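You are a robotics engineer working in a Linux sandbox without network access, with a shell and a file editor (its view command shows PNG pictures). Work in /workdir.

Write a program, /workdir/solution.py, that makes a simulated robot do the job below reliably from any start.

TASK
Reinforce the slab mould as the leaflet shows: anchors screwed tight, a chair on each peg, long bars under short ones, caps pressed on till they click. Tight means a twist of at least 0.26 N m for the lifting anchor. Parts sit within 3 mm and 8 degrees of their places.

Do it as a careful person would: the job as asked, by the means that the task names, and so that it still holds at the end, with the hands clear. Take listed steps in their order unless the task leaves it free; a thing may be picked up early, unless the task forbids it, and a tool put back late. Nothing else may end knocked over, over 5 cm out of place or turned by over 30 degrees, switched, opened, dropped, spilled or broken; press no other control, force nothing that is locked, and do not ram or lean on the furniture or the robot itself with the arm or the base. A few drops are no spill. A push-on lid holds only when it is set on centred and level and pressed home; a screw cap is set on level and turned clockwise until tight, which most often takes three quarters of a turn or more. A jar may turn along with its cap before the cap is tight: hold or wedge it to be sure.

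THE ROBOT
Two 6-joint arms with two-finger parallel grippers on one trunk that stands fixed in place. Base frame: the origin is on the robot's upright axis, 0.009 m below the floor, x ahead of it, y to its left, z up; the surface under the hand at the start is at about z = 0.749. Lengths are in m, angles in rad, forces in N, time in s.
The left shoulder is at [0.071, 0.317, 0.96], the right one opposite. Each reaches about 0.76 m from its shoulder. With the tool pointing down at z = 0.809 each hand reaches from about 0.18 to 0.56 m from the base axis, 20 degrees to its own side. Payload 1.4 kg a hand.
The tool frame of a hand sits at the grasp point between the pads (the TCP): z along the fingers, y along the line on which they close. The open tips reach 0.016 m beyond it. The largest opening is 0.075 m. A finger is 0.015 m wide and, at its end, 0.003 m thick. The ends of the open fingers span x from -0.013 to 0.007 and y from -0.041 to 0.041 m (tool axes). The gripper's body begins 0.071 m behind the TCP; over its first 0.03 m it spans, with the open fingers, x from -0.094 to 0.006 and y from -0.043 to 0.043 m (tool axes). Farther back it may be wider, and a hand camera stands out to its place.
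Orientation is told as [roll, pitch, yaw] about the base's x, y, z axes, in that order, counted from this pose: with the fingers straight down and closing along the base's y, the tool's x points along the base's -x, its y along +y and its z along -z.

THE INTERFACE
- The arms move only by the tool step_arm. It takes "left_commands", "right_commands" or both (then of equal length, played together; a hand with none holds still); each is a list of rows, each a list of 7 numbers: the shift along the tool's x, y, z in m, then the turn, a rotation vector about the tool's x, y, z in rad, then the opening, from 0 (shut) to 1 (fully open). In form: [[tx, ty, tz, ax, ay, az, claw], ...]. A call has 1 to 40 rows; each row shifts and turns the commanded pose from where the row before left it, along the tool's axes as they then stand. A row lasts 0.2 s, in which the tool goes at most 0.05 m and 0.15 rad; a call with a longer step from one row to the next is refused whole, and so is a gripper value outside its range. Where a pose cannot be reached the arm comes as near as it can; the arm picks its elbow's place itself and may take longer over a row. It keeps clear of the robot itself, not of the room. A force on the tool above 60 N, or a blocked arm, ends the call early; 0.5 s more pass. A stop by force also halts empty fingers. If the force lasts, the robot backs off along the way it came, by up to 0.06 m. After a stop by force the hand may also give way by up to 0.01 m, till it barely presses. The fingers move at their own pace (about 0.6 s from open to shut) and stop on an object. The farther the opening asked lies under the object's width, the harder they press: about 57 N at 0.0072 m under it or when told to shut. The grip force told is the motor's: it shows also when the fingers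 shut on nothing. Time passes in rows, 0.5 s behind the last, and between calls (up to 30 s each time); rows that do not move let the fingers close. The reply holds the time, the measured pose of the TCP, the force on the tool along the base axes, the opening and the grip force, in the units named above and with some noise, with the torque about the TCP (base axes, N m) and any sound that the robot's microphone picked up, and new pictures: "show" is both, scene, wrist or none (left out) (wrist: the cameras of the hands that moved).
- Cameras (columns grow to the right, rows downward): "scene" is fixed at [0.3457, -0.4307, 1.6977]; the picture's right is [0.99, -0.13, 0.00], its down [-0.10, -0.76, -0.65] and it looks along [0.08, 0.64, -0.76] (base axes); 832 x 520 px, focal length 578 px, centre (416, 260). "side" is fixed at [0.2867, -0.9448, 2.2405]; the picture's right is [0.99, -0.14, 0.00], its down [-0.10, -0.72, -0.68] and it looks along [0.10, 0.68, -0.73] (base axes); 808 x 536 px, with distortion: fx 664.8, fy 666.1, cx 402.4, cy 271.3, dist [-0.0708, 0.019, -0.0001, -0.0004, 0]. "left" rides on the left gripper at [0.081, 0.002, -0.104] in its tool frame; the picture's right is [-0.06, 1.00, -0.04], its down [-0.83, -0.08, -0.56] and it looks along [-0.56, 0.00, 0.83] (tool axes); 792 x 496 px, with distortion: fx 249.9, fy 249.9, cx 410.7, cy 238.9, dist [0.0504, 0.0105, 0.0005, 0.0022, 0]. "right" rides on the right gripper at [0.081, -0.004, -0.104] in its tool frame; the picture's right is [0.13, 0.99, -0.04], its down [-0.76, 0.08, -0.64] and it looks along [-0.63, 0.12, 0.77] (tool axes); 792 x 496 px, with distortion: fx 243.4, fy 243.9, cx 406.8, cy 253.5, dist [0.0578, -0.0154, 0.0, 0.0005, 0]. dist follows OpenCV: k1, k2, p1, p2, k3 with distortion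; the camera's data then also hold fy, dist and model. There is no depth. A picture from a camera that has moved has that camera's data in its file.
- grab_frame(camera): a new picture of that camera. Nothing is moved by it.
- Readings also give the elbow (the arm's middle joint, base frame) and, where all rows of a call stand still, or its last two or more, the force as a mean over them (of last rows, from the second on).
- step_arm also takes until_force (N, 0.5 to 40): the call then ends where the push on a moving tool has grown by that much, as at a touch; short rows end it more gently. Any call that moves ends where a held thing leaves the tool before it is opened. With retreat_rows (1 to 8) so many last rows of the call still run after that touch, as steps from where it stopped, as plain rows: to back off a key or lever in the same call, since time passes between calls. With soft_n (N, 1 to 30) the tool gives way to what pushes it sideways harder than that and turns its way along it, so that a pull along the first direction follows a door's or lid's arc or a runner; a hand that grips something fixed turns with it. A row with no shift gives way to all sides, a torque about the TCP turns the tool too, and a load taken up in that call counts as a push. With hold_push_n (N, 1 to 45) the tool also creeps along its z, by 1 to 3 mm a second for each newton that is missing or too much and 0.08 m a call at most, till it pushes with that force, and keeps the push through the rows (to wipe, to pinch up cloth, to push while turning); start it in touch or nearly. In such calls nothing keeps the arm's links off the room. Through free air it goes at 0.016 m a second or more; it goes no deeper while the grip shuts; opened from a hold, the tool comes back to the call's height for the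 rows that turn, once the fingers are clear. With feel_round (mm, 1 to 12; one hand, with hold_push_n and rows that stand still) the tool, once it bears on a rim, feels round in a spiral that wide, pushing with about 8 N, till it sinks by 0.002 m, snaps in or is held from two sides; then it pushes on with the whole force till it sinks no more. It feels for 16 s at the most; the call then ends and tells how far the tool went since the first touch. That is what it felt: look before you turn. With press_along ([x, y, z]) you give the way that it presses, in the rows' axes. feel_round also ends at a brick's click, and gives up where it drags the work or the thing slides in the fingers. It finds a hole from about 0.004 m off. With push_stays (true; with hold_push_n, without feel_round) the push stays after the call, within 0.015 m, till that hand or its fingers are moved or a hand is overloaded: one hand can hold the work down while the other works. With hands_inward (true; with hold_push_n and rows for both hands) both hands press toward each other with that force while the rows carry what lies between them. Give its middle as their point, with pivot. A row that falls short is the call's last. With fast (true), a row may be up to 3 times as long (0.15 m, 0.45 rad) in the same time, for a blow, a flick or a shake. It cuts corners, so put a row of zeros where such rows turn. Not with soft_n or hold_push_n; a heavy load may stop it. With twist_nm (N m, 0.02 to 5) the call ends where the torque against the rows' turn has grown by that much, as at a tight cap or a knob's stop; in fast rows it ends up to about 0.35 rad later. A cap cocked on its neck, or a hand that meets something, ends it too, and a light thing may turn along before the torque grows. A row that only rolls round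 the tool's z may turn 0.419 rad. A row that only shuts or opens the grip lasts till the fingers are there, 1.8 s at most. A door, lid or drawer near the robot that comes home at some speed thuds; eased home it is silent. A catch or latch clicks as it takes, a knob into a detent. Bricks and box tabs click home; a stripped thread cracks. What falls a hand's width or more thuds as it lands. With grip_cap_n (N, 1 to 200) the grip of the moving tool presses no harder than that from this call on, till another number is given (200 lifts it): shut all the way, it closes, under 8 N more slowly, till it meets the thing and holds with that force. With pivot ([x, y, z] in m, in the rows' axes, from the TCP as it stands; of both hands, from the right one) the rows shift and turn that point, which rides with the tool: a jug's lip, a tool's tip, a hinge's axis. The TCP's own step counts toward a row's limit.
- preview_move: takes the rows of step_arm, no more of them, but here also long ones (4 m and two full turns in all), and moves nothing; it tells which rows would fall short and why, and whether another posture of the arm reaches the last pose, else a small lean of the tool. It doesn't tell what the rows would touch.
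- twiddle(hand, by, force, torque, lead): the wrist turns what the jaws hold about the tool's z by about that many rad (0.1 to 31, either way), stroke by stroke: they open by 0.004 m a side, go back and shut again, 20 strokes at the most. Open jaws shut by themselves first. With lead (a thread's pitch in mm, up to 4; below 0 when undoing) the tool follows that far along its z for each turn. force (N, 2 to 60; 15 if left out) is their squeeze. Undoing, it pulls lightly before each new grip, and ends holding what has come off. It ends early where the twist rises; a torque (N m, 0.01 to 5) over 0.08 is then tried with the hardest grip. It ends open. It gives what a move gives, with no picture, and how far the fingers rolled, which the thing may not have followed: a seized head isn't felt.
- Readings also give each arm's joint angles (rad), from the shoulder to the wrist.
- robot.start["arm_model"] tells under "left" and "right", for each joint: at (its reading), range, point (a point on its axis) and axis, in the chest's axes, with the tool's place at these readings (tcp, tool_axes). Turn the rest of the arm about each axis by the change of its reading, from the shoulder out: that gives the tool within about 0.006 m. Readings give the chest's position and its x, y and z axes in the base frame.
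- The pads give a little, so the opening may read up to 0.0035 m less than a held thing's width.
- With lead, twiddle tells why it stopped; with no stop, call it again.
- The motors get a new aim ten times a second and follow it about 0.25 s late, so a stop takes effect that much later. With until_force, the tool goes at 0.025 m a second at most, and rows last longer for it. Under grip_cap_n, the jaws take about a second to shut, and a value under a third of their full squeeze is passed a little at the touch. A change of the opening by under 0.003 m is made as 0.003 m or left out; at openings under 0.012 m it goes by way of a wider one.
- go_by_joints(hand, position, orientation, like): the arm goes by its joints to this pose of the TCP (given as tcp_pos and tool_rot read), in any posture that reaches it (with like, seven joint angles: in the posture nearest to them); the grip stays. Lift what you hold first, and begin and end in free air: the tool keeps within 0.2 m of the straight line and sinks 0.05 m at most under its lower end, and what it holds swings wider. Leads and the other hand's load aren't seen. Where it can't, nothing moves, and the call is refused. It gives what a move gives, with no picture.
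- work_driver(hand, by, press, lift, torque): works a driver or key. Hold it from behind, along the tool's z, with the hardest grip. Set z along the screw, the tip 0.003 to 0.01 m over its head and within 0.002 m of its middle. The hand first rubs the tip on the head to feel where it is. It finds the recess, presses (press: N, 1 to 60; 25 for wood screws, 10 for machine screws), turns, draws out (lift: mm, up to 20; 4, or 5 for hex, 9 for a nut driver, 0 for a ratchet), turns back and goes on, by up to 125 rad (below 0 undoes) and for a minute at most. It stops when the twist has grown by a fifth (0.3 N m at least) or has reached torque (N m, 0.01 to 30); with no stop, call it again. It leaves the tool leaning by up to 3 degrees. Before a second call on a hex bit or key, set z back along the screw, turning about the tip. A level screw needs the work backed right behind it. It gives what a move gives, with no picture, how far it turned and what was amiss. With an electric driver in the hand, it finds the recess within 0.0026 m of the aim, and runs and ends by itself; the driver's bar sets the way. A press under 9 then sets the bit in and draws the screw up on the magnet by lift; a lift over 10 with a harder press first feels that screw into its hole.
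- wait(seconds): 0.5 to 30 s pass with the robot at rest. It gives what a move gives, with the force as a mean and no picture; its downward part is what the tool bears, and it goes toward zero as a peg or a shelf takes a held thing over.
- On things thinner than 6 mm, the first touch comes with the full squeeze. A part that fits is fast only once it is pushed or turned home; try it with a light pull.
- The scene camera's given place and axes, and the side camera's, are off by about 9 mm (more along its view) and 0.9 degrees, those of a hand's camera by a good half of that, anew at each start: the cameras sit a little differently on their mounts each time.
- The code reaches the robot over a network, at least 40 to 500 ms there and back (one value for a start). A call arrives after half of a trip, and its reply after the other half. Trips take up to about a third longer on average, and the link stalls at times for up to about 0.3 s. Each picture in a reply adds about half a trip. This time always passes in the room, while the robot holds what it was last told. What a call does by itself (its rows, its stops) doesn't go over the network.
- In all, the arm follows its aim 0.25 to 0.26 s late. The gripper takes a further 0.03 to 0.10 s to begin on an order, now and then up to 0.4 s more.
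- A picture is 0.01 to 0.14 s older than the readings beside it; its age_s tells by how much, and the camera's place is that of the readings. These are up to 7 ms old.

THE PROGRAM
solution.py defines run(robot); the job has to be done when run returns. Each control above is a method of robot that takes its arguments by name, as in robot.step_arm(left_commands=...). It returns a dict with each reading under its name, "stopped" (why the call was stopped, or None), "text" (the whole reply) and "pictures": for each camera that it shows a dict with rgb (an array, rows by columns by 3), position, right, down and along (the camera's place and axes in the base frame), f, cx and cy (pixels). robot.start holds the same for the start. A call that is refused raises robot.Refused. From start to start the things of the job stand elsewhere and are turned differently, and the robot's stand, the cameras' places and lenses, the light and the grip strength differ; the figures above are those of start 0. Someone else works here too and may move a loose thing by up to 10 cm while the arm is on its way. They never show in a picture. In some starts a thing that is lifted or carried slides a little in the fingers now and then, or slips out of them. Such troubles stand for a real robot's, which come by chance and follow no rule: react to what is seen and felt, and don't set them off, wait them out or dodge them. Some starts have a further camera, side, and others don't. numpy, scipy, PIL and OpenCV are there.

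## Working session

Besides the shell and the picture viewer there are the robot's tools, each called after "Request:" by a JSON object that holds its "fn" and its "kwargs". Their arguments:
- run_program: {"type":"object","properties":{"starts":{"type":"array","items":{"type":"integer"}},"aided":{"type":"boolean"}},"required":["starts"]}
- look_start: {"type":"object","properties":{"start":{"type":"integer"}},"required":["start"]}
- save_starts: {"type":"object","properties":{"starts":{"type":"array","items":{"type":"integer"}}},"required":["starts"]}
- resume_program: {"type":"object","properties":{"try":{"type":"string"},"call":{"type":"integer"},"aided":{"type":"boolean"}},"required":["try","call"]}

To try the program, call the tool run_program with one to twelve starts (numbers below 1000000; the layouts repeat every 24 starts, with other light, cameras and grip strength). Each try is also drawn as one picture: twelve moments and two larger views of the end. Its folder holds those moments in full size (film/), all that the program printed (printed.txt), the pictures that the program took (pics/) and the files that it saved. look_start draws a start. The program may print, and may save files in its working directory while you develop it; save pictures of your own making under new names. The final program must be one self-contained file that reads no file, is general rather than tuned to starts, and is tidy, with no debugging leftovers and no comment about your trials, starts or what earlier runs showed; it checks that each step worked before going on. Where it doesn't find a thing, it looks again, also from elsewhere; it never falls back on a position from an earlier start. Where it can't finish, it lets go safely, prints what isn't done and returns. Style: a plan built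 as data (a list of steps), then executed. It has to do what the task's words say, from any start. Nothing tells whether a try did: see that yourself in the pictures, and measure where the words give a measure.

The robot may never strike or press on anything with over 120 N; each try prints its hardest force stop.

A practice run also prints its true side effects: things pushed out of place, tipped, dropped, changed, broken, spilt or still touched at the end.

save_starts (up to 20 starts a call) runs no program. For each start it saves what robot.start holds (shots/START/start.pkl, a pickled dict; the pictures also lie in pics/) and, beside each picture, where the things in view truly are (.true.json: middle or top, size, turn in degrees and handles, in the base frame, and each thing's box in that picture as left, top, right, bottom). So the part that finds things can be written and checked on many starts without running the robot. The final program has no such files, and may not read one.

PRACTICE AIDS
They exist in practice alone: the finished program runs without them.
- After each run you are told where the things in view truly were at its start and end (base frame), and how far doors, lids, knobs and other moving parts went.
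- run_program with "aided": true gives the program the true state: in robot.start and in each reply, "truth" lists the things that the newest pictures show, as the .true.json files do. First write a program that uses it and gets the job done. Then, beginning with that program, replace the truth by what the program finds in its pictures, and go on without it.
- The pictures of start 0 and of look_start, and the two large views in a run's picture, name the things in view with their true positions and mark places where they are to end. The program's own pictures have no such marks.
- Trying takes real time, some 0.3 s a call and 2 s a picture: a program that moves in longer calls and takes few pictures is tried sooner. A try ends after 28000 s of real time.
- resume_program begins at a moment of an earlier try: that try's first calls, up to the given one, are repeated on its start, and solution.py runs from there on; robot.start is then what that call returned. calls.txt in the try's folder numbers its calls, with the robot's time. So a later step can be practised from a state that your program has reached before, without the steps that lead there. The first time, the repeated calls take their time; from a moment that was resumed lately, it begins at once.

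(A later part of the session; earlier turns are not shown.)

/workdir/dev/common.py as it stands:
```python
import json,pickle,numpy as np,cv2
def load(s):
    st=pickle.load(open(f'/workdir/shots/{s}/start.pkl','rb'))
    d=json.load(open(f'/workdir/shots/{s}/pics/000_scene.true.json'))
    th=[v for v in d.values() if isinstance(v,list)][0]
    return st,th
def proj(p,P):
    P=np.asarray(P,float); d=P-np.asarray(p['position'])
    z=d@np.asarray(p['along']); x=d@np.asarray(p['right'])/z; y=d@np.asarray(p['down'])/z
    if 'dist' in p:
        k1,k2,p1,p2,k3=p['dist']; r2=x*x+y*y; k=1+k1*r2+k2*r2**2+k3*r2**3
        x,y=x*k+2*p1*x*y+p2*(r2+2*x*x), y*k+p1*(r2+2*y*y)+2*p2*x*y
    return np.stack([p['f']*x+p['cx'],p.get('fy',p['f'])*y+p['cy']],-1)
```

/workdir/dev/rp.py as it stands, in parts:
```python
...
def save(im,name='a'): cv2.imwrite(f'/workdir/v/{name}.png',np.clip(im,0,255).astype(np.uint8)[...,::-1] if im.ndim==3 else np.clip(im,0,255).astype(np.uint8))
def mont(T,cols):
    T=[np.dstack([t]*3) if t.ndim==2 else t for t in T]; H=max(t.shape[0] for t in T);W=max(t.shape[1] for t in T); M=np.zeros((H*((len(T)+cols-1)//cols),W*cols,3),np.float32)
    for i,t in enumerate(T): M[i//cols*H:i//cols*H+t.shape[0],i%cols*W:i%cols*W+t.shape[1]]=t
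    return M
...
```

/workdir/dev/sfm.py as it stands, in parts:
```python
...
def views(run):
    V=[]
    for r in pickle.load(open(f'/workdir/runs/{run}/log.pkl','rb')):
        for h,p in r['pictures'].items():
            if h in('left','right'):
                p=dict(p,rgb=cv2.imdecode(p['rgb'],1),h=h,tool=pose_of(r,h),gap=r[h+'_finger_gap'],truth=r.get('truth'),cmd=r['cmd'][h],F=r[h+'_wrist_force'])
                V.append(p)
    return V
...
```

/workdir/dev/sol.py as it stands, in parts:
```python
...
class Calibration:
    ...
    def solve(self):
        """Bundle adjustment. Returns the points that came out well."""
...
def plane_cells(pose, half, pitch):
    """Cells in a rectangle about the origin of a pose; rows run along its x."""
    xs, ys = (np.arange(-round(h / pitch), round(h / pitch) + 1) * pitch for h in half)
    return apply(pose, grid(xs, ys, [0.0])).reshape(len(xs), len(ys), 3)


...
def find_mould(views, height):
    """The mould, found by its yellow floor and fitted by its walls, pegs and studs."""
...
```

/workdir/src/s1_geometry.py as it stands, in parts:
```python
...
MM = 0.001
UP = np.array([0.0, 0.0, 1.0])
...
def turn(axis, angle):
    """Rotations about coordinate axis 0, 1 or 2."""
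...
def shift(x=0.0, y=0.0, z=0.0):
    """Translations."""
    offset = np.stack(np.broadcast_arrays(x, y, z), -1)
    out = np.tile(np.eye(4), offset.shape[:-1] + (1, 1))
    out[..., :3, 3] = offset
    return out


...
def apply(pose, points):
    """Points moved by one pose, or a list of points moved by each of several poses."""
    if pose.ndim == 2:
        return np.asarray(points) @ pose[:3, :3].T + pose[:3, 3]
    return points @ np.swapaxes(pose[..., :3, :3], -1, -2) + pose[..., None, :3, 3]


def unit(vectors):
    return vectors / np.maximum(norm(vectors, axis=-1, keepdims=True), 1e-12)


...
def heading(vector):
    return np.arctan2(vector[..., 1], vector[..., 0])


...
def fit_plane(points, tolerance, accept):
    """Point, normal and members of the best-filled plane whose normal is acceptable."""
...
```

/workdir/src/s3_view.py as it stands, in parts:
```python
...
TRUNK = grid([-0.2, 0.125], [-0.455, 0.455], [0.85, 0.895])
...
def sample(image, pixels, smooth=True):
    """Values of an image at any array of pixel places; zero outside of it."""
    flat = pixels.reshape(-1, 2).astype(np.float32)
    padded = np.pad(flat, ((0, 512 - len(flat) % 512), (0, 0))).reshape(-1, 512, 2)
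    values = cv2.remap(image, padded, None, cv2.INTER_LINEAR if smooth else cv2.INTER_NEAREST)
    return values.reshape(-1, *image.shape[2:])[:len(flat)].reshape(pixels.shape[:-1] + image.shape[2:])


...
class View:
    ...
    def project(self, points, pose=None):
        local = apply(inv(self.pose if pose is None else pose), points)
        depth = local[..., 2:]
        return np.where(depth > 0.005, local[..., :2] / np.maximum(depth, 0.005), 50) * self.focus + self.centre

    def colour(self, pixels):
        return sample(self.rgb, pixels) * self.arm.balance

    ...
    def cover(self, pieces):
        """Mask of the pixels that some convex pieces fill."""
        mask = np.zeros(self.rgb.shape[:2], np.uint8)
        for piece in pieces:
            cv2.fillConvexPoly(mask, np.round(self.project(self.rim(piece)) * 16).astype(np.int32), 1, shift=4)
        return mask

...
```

View /workdir/v/a.png

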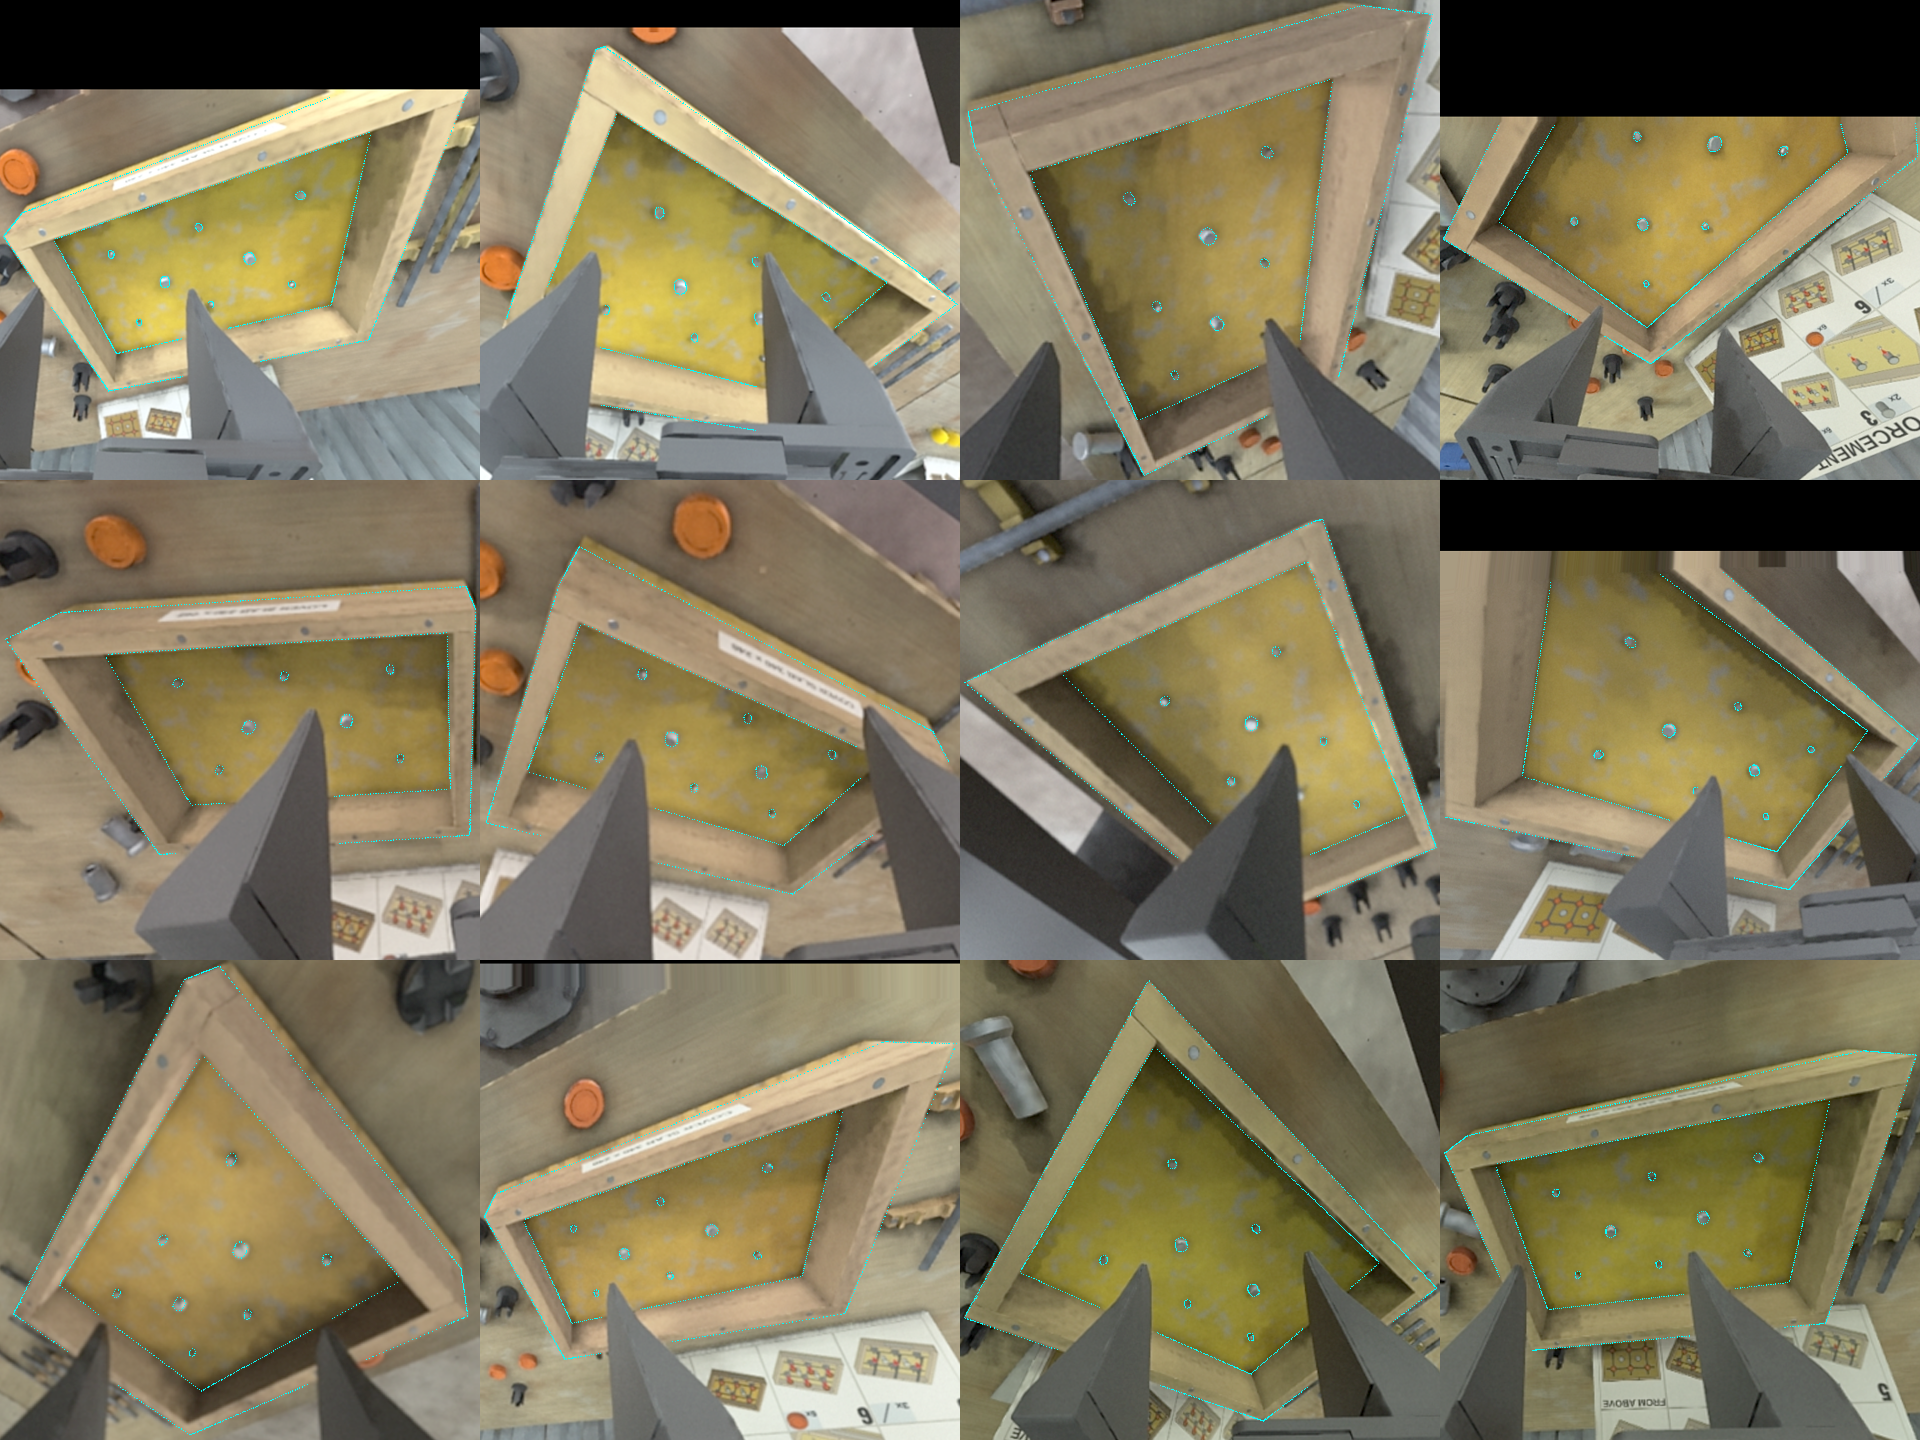

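```bash
cd /workdir/dev && cat >> rp.py <<'EOF'
def photo(sights,cells,normal=UP,power=2):
    tot=0;w=1e-9
    for v,m in sights:
        px=v.project(cells); t=v.eye-cells; s=sample(m,px,False)*(0.3*np.maximum(t@normal,0)/(t**2).sum(-1))**power; tot=tot+v.colour(px)*s[...,None]; w=w+s
    return tot/w[...,None]
def ruled(im,n):
    im=im.copy(); h,w=im.shape[:2]; im[h//2%n::n,::4]=255,0,0; im[::4,w//2%n::n]=255,0,0; im[h//2]=im[:,w//2]=0,0,255; return im
EOF
cat > t4.py <<'EOF'
from rp import *
T=[]
for run in sys.argv[1:]:
    cal,P,truth=pickle.load(open(f'../runs/{run}/cal.pkl','rb')); t=time.time()
    m=find_mould(cal.views,0.74); G=m.pose@shift(z=-21*m.size); Q=apply(inv(G),P)
    Q=Q[(Q[:,2]>.02)&(Q[:,2]<.4)&(Q[:,0]>.17)&(Q[:,0]<.55)&(abs(Q[:,1])<.4)]
    c,n,mem=fit_plane(Q,.003,lambda n:(abs(n[:,2])>.2)&(abs(n[:,2])<.8)); print(run,len(Q),mem.sum(),c,n,'yaw',heading(-n).round(3),'x at y=0,z=0',(c@n/n[0]).round(3),m.size*1e3)
    F=G@shift(c@n/n[0])@turn(2,heading(-n))@turn(1,-np.arccos(n[2]))@shift(.2)
    T.append(ruled(photo([(v,v.clear&~v.cover([np.vstack(m.pieces)])) for v in cal.views],plane_cells(F,(.22,.45),.002),F[:3,2],4),25)[::-1,::-1])
    T.append(ruled(photo([(v,v.clear&~v.cover([np.vstack(m.pieces)])) for v in cal.views],plane_cells(G@shift(.2),(.22,.45),.002),UP,6),25)[::-1,::-1])
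    for t in truth:
        if 'ribbed' in t['name']: print('   ',t['name'][:5],apply(inv(G),t['centre'])/m.size,round(t['yaw']-np.degrees(heading(m.pose[:3,0])),1),t['size'])
save(mont(T,4))
EOF
rm ../v/a.png; python3 t4.py 020_start{240,244,251,255,258,262}
```

```text
020_start240 62 60 [ 0.3627 -0.2023  0.1026] [-0.8645 -0.0527  0.4998] yaw 0.061 x at y=0,z=0 0.291 1.0749992229257515
    short [ -7.5221 385.8387  24.6145] -90.5 [0.011, 0.011, 0.226]
    short [ -6.9466 343.4175  24.6145] -90.5 [0.011, 0.011, 0.226]
    short [-10.2951 289.5198  24.6145] -90.5 [0.011, 0.011, 0.226]
    long  [ -7.7704 265.8101  24.6145] -90.5 [0.011, 0.011, 0.333]
    long  [ -8.0955 223.6214  24.6145] -90.5 [0.011, 0.011, 0.333]
020_start244 90 87 [0.2872 0.062  0.0932] [-0.8588 -0.1012  0.5022] yaw 0.117 x at y=0,z=0 0.24 1.0651834500720732
    short [ -1.0714 401.6457  25.0426] -89.8 [0.011, 0.011, 0.223]
    short [ -0.6023 361.5427  25.0426] -89.8 [0.011, 0.011, 0.223]
    short [ -0.1332 321.4396  25.0426] -89.8 [0.011, 0.011, 0.223]
    long  [  0.3359 281.3366  25.0426] -89.8 [0.011, 0.011, 0.33]
    long  [  0.805  241.2335  25.0426] -89.8 [0.011, 0.011, 0.33]
020_start251 102 98 [0.3543 0.1224 0.1052] [-0.8668 -0.0273  0.4979] yaw 0.031 x at y=0,z=0 0.298 0.9457107075980636
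    short [ 76.0556 454.7498   5.4916] 96.2 [0.009, 0.009, 0.198]
    short [ 10.0223 383.4224  21.3527] -90.8 [0.009, 0.009, 0.198]
    short [  9.5381 341.0761  21.3527] -90.8 [0.009, 0.009, 0.198]
    long  [ 13.8097 285.1566  21.3527] -89.8 [0.009, 0.009, 0.293]
    long  [-54.9047 201.0275   5.4916] -89.8 [0.009, 0.009, 0.293]
020_start255 59 57 [ 0.3255 -0.0149  0.1046] [-0.8777  0.0189  0.4789] yaw -0.022 x at y=0,z=0 0.269 1.0052073432125588
    short [ -1.5191 415.3821  18.8334] -88.9 [0.01, 0.01, 0.21]
    short [ -1.0689 375.1466  18.8334] -88.9 [0.01, 0.01, 0.21]
    short [  0.5033 335.76    18.8334] -88.9 [0.01, 0.01, 0.21]
    long  [  0.9536 295.5246  18.8334] -88.9 [0.01, 0.01, 0.31]
    long  [  1.5404 256.2745  18.8334] -88.9 [0.01, 0.01, 0.31]
020_start258 100 96 [0.3219 0.1723 0.1045] [-0.8674 -0.0335  0.4964] yaw 0.039 x at y=0,z=0 0.269 0.9481917242621365
    short [119.7772 464.2528   4.915 ] -96.4 [0.009, 0.009, 0.198]
    short [ 29.0173 389.9619  20.7346] -97.4 [0.009, 0.009, 0.198]
    short [ 17.6093 345.3295  20.7346] -90.4 [0.009, 0.009, 0.198]
    long  [ 16.6843 303.1013  20.7346] -90.4 [0.009, 0.009, 0.293]
    long  [ 59.1117 219.8877   4.915 ] -85.4 [0.009, 0.009, 0.293]
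020_start262 39 39 [0.2404 0.0494 0.1084] [-0.869   0.0396  0.4933] yaw -0.046 x at y=0,z=0 0.177 1.0047921028474964
    short [  6.2772 408.7849  26.798 ] -90.1 [0.01, 0.01, 0.211]
    short [  6.0133 369.5151  26.798 ] -90.1 [0.01, 0.01, 0.211]
    short [  6.5741 329.1048  26.798 ] -90.1 [0.01, 0.01, 0.211]
    long  [  5.9943 287.8698  26.7981] -90.1 [0.01, 0.01, 0.311]
    long  [  5.8883 249.5827  26.7981] -90.1 [0.01, 0.01, 0.311]
```

View /workdir/v/a.png

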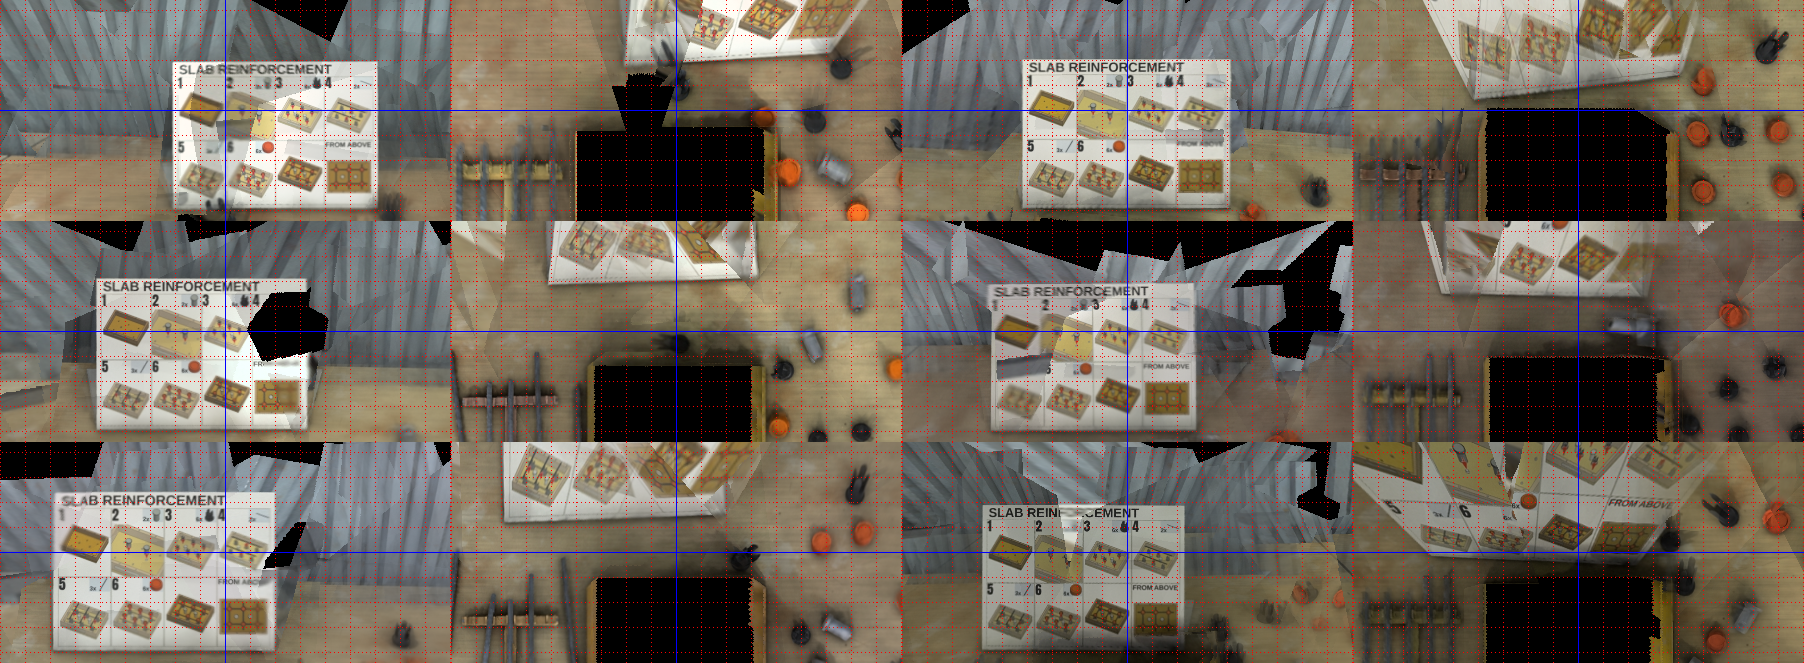

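```bash
cd /workdir/dev && cat > t5.py <<'EOF'
from rp import *
T=[]
cal,P,truth=pickle.load(open(f'../runs/020_start255/cal.pkl','rb'))
def ray(v,u): return v.pose[:3,:3]@np.r_[(np.array(u)-v.centre)/v.focus,1]
for i in (6,9,10,11,16,8):
    v=cal.views[i]; im=(255*(v.rgb/255.)**.5).astype(np.uint8)
    for a in TRUNK:
        for b in TRUNK:
            if (a!=b).sum()==1:
                for u in v.project(np.linspace(a,b,60)): cv2.circle(im,tuple(np.round(u).astype(int).tolist()),1,(0,255,255),-1)
    T.append(cv2.resize(im,None,fx=.7,fy=.7,interpolation=cv2.INTER_AREA))
m=find_mould(cal.views,0.74); G=m.pose@shift(z=-21*m.size)
for z in (8,16,24): T.append(ruled(photo([(v,v.clear&~v.cover([np.vstack(m.pieces)])) for v in cal.views],plane_cells(G@shift(0,.33,z*MM),(.105,.16),.000625),UP,2)*1.6,32)[::-1,::-1])
save(mont(T,3))
EOF
rm ../v/a.png; python3 t5.py
```

```text
(no output)
```

View /workdir/v/a.png

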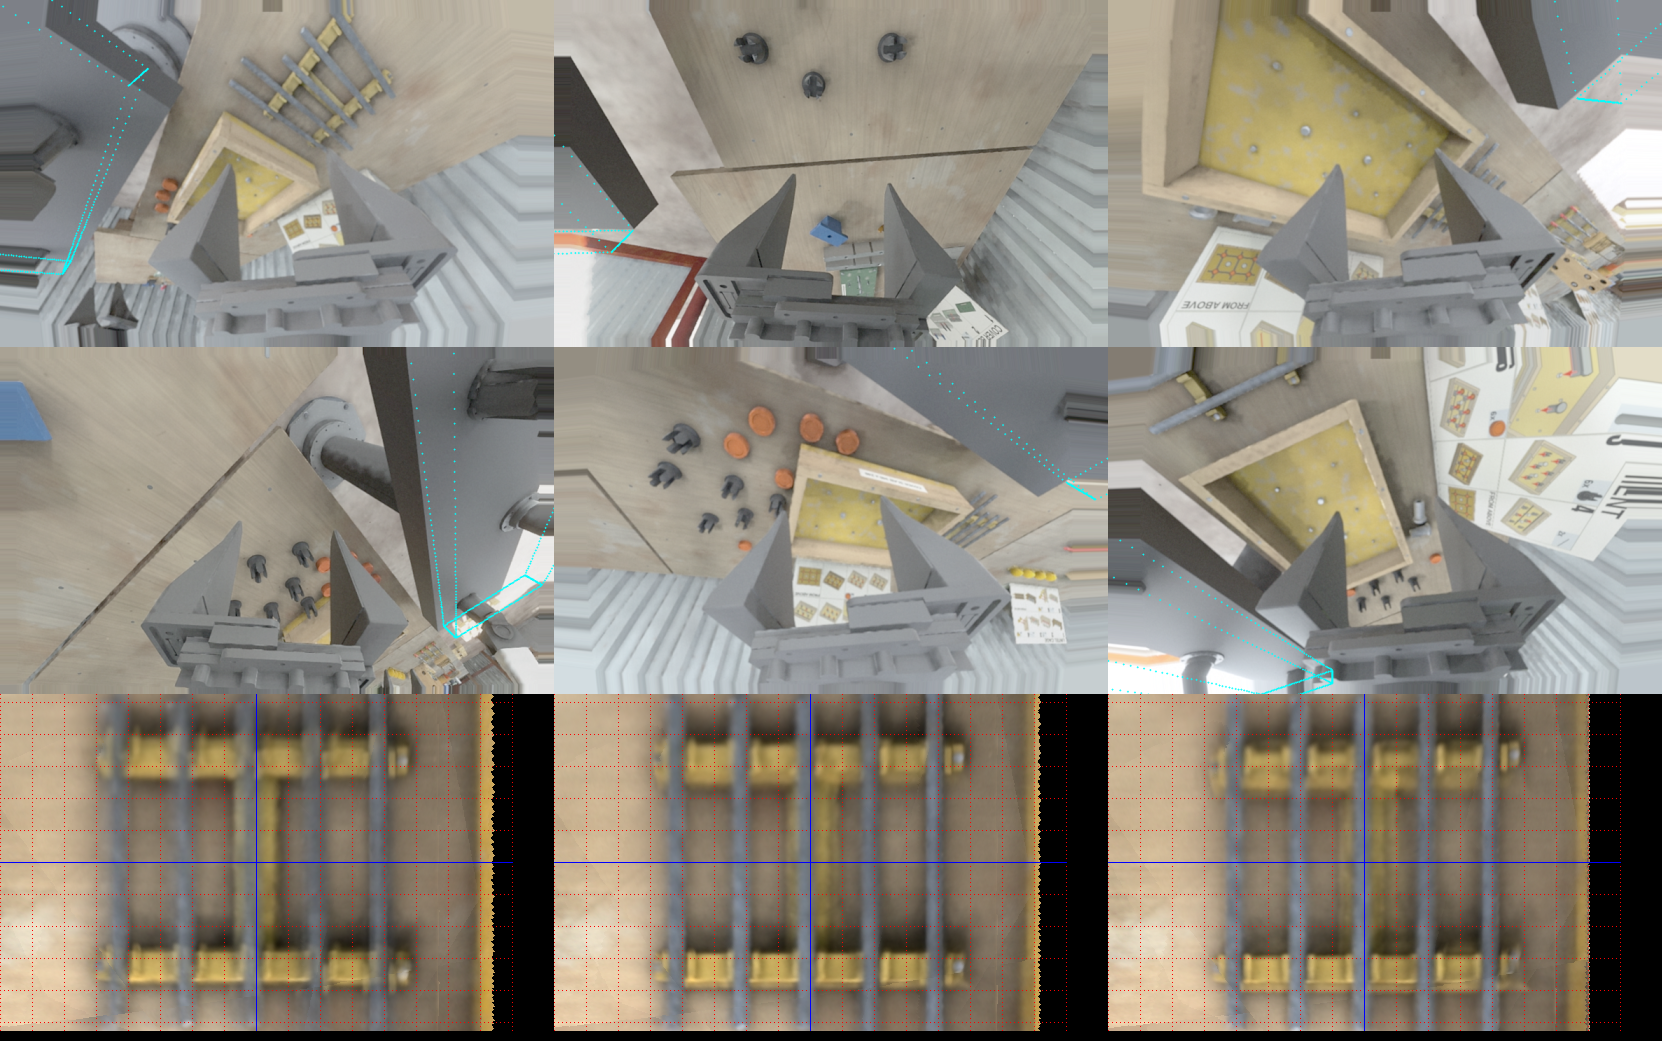

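```bash
cd /workdir/dev && cat > t5.py <<'EOF'
from rp import *
cal,P,truth=pickle.load(open(f'../runs/020_start255/cal.pkl','rb'))
def tri(*obs):
    A=0;b=0
    for i,u in obs:
        v=cal.views[i]; u=np.array(u)%[554,347]/.7; d=unit(v.pose[:3,:3]@np.r_[(u-v.centre)/v.focus,1]); M=np.eye(3)-np.outer(d,d); A=A+M; b=b+M@v.eye
    return np.linalg.solve(A,b)
print(tri((9,(633,233)),(6,(172,110))),tri((9,(658,205)),(6,(183,91))))
print(tri((10,(1558,109)),(11,(443,627)),(16,(1040,496))),tri((10,(1518,100)),(11,(423,602))))
from common import load
for s in range(24):
    st,th=load(s); print(s,[ (t['name'][:5],t['tilt']) for t in th if 'ribbed' not in t['name'] and t['tilt']>2], len(th), np.round(st['left_tcp_pos'],2),np.round(st['right_tcp_pos'],2),st['left_finger_gap'],st['right_finger_gap'])
EOF
python3 t5.py
```

```text
[0.2617 0.0316 0.8552] [0.2701 0.0811 0.8716]
[0.1488 0.4362 0.8566] [0.1128 0.4904 0.7383]
0 [] 16 [0.16 0.54 1.  ] [ 0.39 -0.3   0.88] 0.075 0.075
1 [] 16 [0.28 0.18 1.  ] [ 0.26 -0.07  1.  ] 0.0751 0.0751
2 [] 16 [0.29 0.43 1.  ] [ 0.29 -0.17  1.02] 0.0751 0.0751
3 [] 16 [0.27 0.45 0.98] [ 0.25 -0.48  0.98] 0.0749 0.0749
4 [] 16 [0.4  0.3  0.88] [ 0.19 -0.63  0.88] 0.075 0.075
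5 [] 16 [0.27 0.05 0.99] [ 0.24 -0.49  0.99] 0.0749 0.0749
6 [] 16 [0.31 0.11 0.98] [ 0.25 -0.48  0.98] 0.075 0.075
7 [] 16 [0.28 0.28 0.99] [ 0.31 -0.37  0.99] 0.0749 0.0749
8 [] 16 [0.3  0.38 0.99] [ 0.26 -0.29  0.99] 0.0749 0.0749
9 [] 16 [0.31 0.3  1.  ] [ 0.16 -0.54  1.  ] 0.075 0.075
10 [] 16 [0.3  0.15 0.99] [ 0.3  -0.13  0.99] 0.075 0.075
11 [] 16 [0.33 0.21 1.  ] [ 0.28 -0.44  0.99] 0.0751 0.0751
12 [] 16 [0.3  0.39 0.98] [ 0.31 -0.25  1.01] 0.0751 0.0751
13 [] 16 [0.31 0.3  0.99] [ 0.16 -0.54  0.99] 0.0749 0.0749
14 [] 16 [0.28 0.43 1.  ] [ 0.28 -0.18  1.  ] 0.075 0.075
15 [] 16 [0.28 0.27 1.02] [ 0.31 -0.38  0.99] 0.075 0.075
16 [] 16 [0.28 0.18 1.  ] [ 0.28 -0.44  0.99] 0.0751 0.0751
17 [] 16 [0.28 0.43 0.98] [ 0.33 -0.22  0.98] 0.0749 0.0749
18 [] 16 [0.26 0.07 0.99] [ 0.24 -0.49  0.99] 0.0751 0.0751
19 [] 16 [0.28 0.28 0.99] [ 0.31 -0.38  0.99] 0.0751 0.0751
20 [] 16 [0.29 0.42 1.  ] [ 0.29 -0.17  1.  ] 0.0751 0.0751
21 [] 16 [0.3  0.41 0.99] [ 0.3  -0.26  0.99] 0.0749 0.0749
22 [] 16 [0.25 0.31 0.99] [ 0.32 -0.35  0.98] 0.075 0.075
23 [] 16 [0.3  0.39 0.99] [ 0.33 -0.28  1.  ] 0.0751 0.0751
```

```bash
cd /workdir/dev && sed -i '/^print/,$d' t5.py && cat >> t5.py <<'EOF'
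print(tri((6,(172,110)),(11,(443,627)),(16,(1040,496)),(10,(1558,109))),tri((10,(1518,100)),(6,(183,91))))
print(tri((6,(172,110)),(10,(1558,109))))
for i,u in ((9,(633,233)),(9,(658,205)),(6,(172,110)),(6,(183,91)),(10,(1558,109)),(10,(1518,100)),(11,(443,627)),(11,(423,602)),(16,(1040,496))):
    v=cal.views[i]; u=np.array(u)%[554,347]/.7; d=unit(v.pose[:3,:3]@np.r_[(u-v.centre)/v.focus,1]); print(i,[v.eye+d*(z-v.eye[2])/d[2] for z in (.893,.86,.83,.80)])
EOF
python3 t5.py
```

```text
[0.1533 0.4309 0.8591] [0.1598 0.4275 0.7992]
[0.1609 0.4314 0.8599]
9 [array([ 0.1753, -0.4107,  0.893 ]), array([ 0.1344, -0.4509,  0.86  ]), array([ 0.0972, -0.4874,  0.83  ]), array([ 0.06  , -0.5239,  0.8   ])]
9 [array([ 0.234 , -0.3503,  0.893 ]), array([ 0.2016, -0.3817,  0.86  ]), array([ 0.1721, -0.4103,  0.83  ]), array([ 0.1427, -0.4389,  0.8   ])]
6 [array([0.1627, 0.4567, 0.893 ]), array([0.1624, 0.4324, 0.86  ]), array([0.1621, 0.4103, 0.83  ]), array([0.1619, 0.3882, 0.8   ])]
6 [array([0.1627, 0.4836, 0.893 ]), array([0.1624, 0.4643, 0.86  ]), array([0.1621, 0.4467, 0.83  ]), array([0.1618, 0.4291, 0.8   ])]
10 [array([0.1871, 0.3868, 0.893 ]), array([0.1592, 0.4313, 0.86  ]), array([0.1339, 0.4716, 0.83  ]), array([0.1086, 0.512 , 0.8   ])]
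10 [array([0.2176, 0.3339, 0.893 ]), array([0.1965, 0.3668, 0.86  ]), array([0.1772, 0.3966, 0.83  ]), array([0.158 , 0.4264, 0.8   ])]
11 [array([0.165 , 0.2782, 0.893 ]), array([0.1367, 0.4223, 0.86  ]), array([0.1109, 0.5533, 0.83  ]), array([0.0852, 0.6843, 0.8   ])]
11 [array([0.2038, 0.042 , 0.893 ]), array([0.1832, 0.1393, 0.86  ]), array([0.1645, 0.2278, 0.83  ]), array([0.1457, 0.3162, 0.8   ])]
16 [array([0.1558, 0.3696, 0.893 ]), array([0.1572, 0.4321, 0.86  ]), array([0.1585, 0.4889, 0.83  ]), array([0.1598, 0.5457, 0.8   ])]
```

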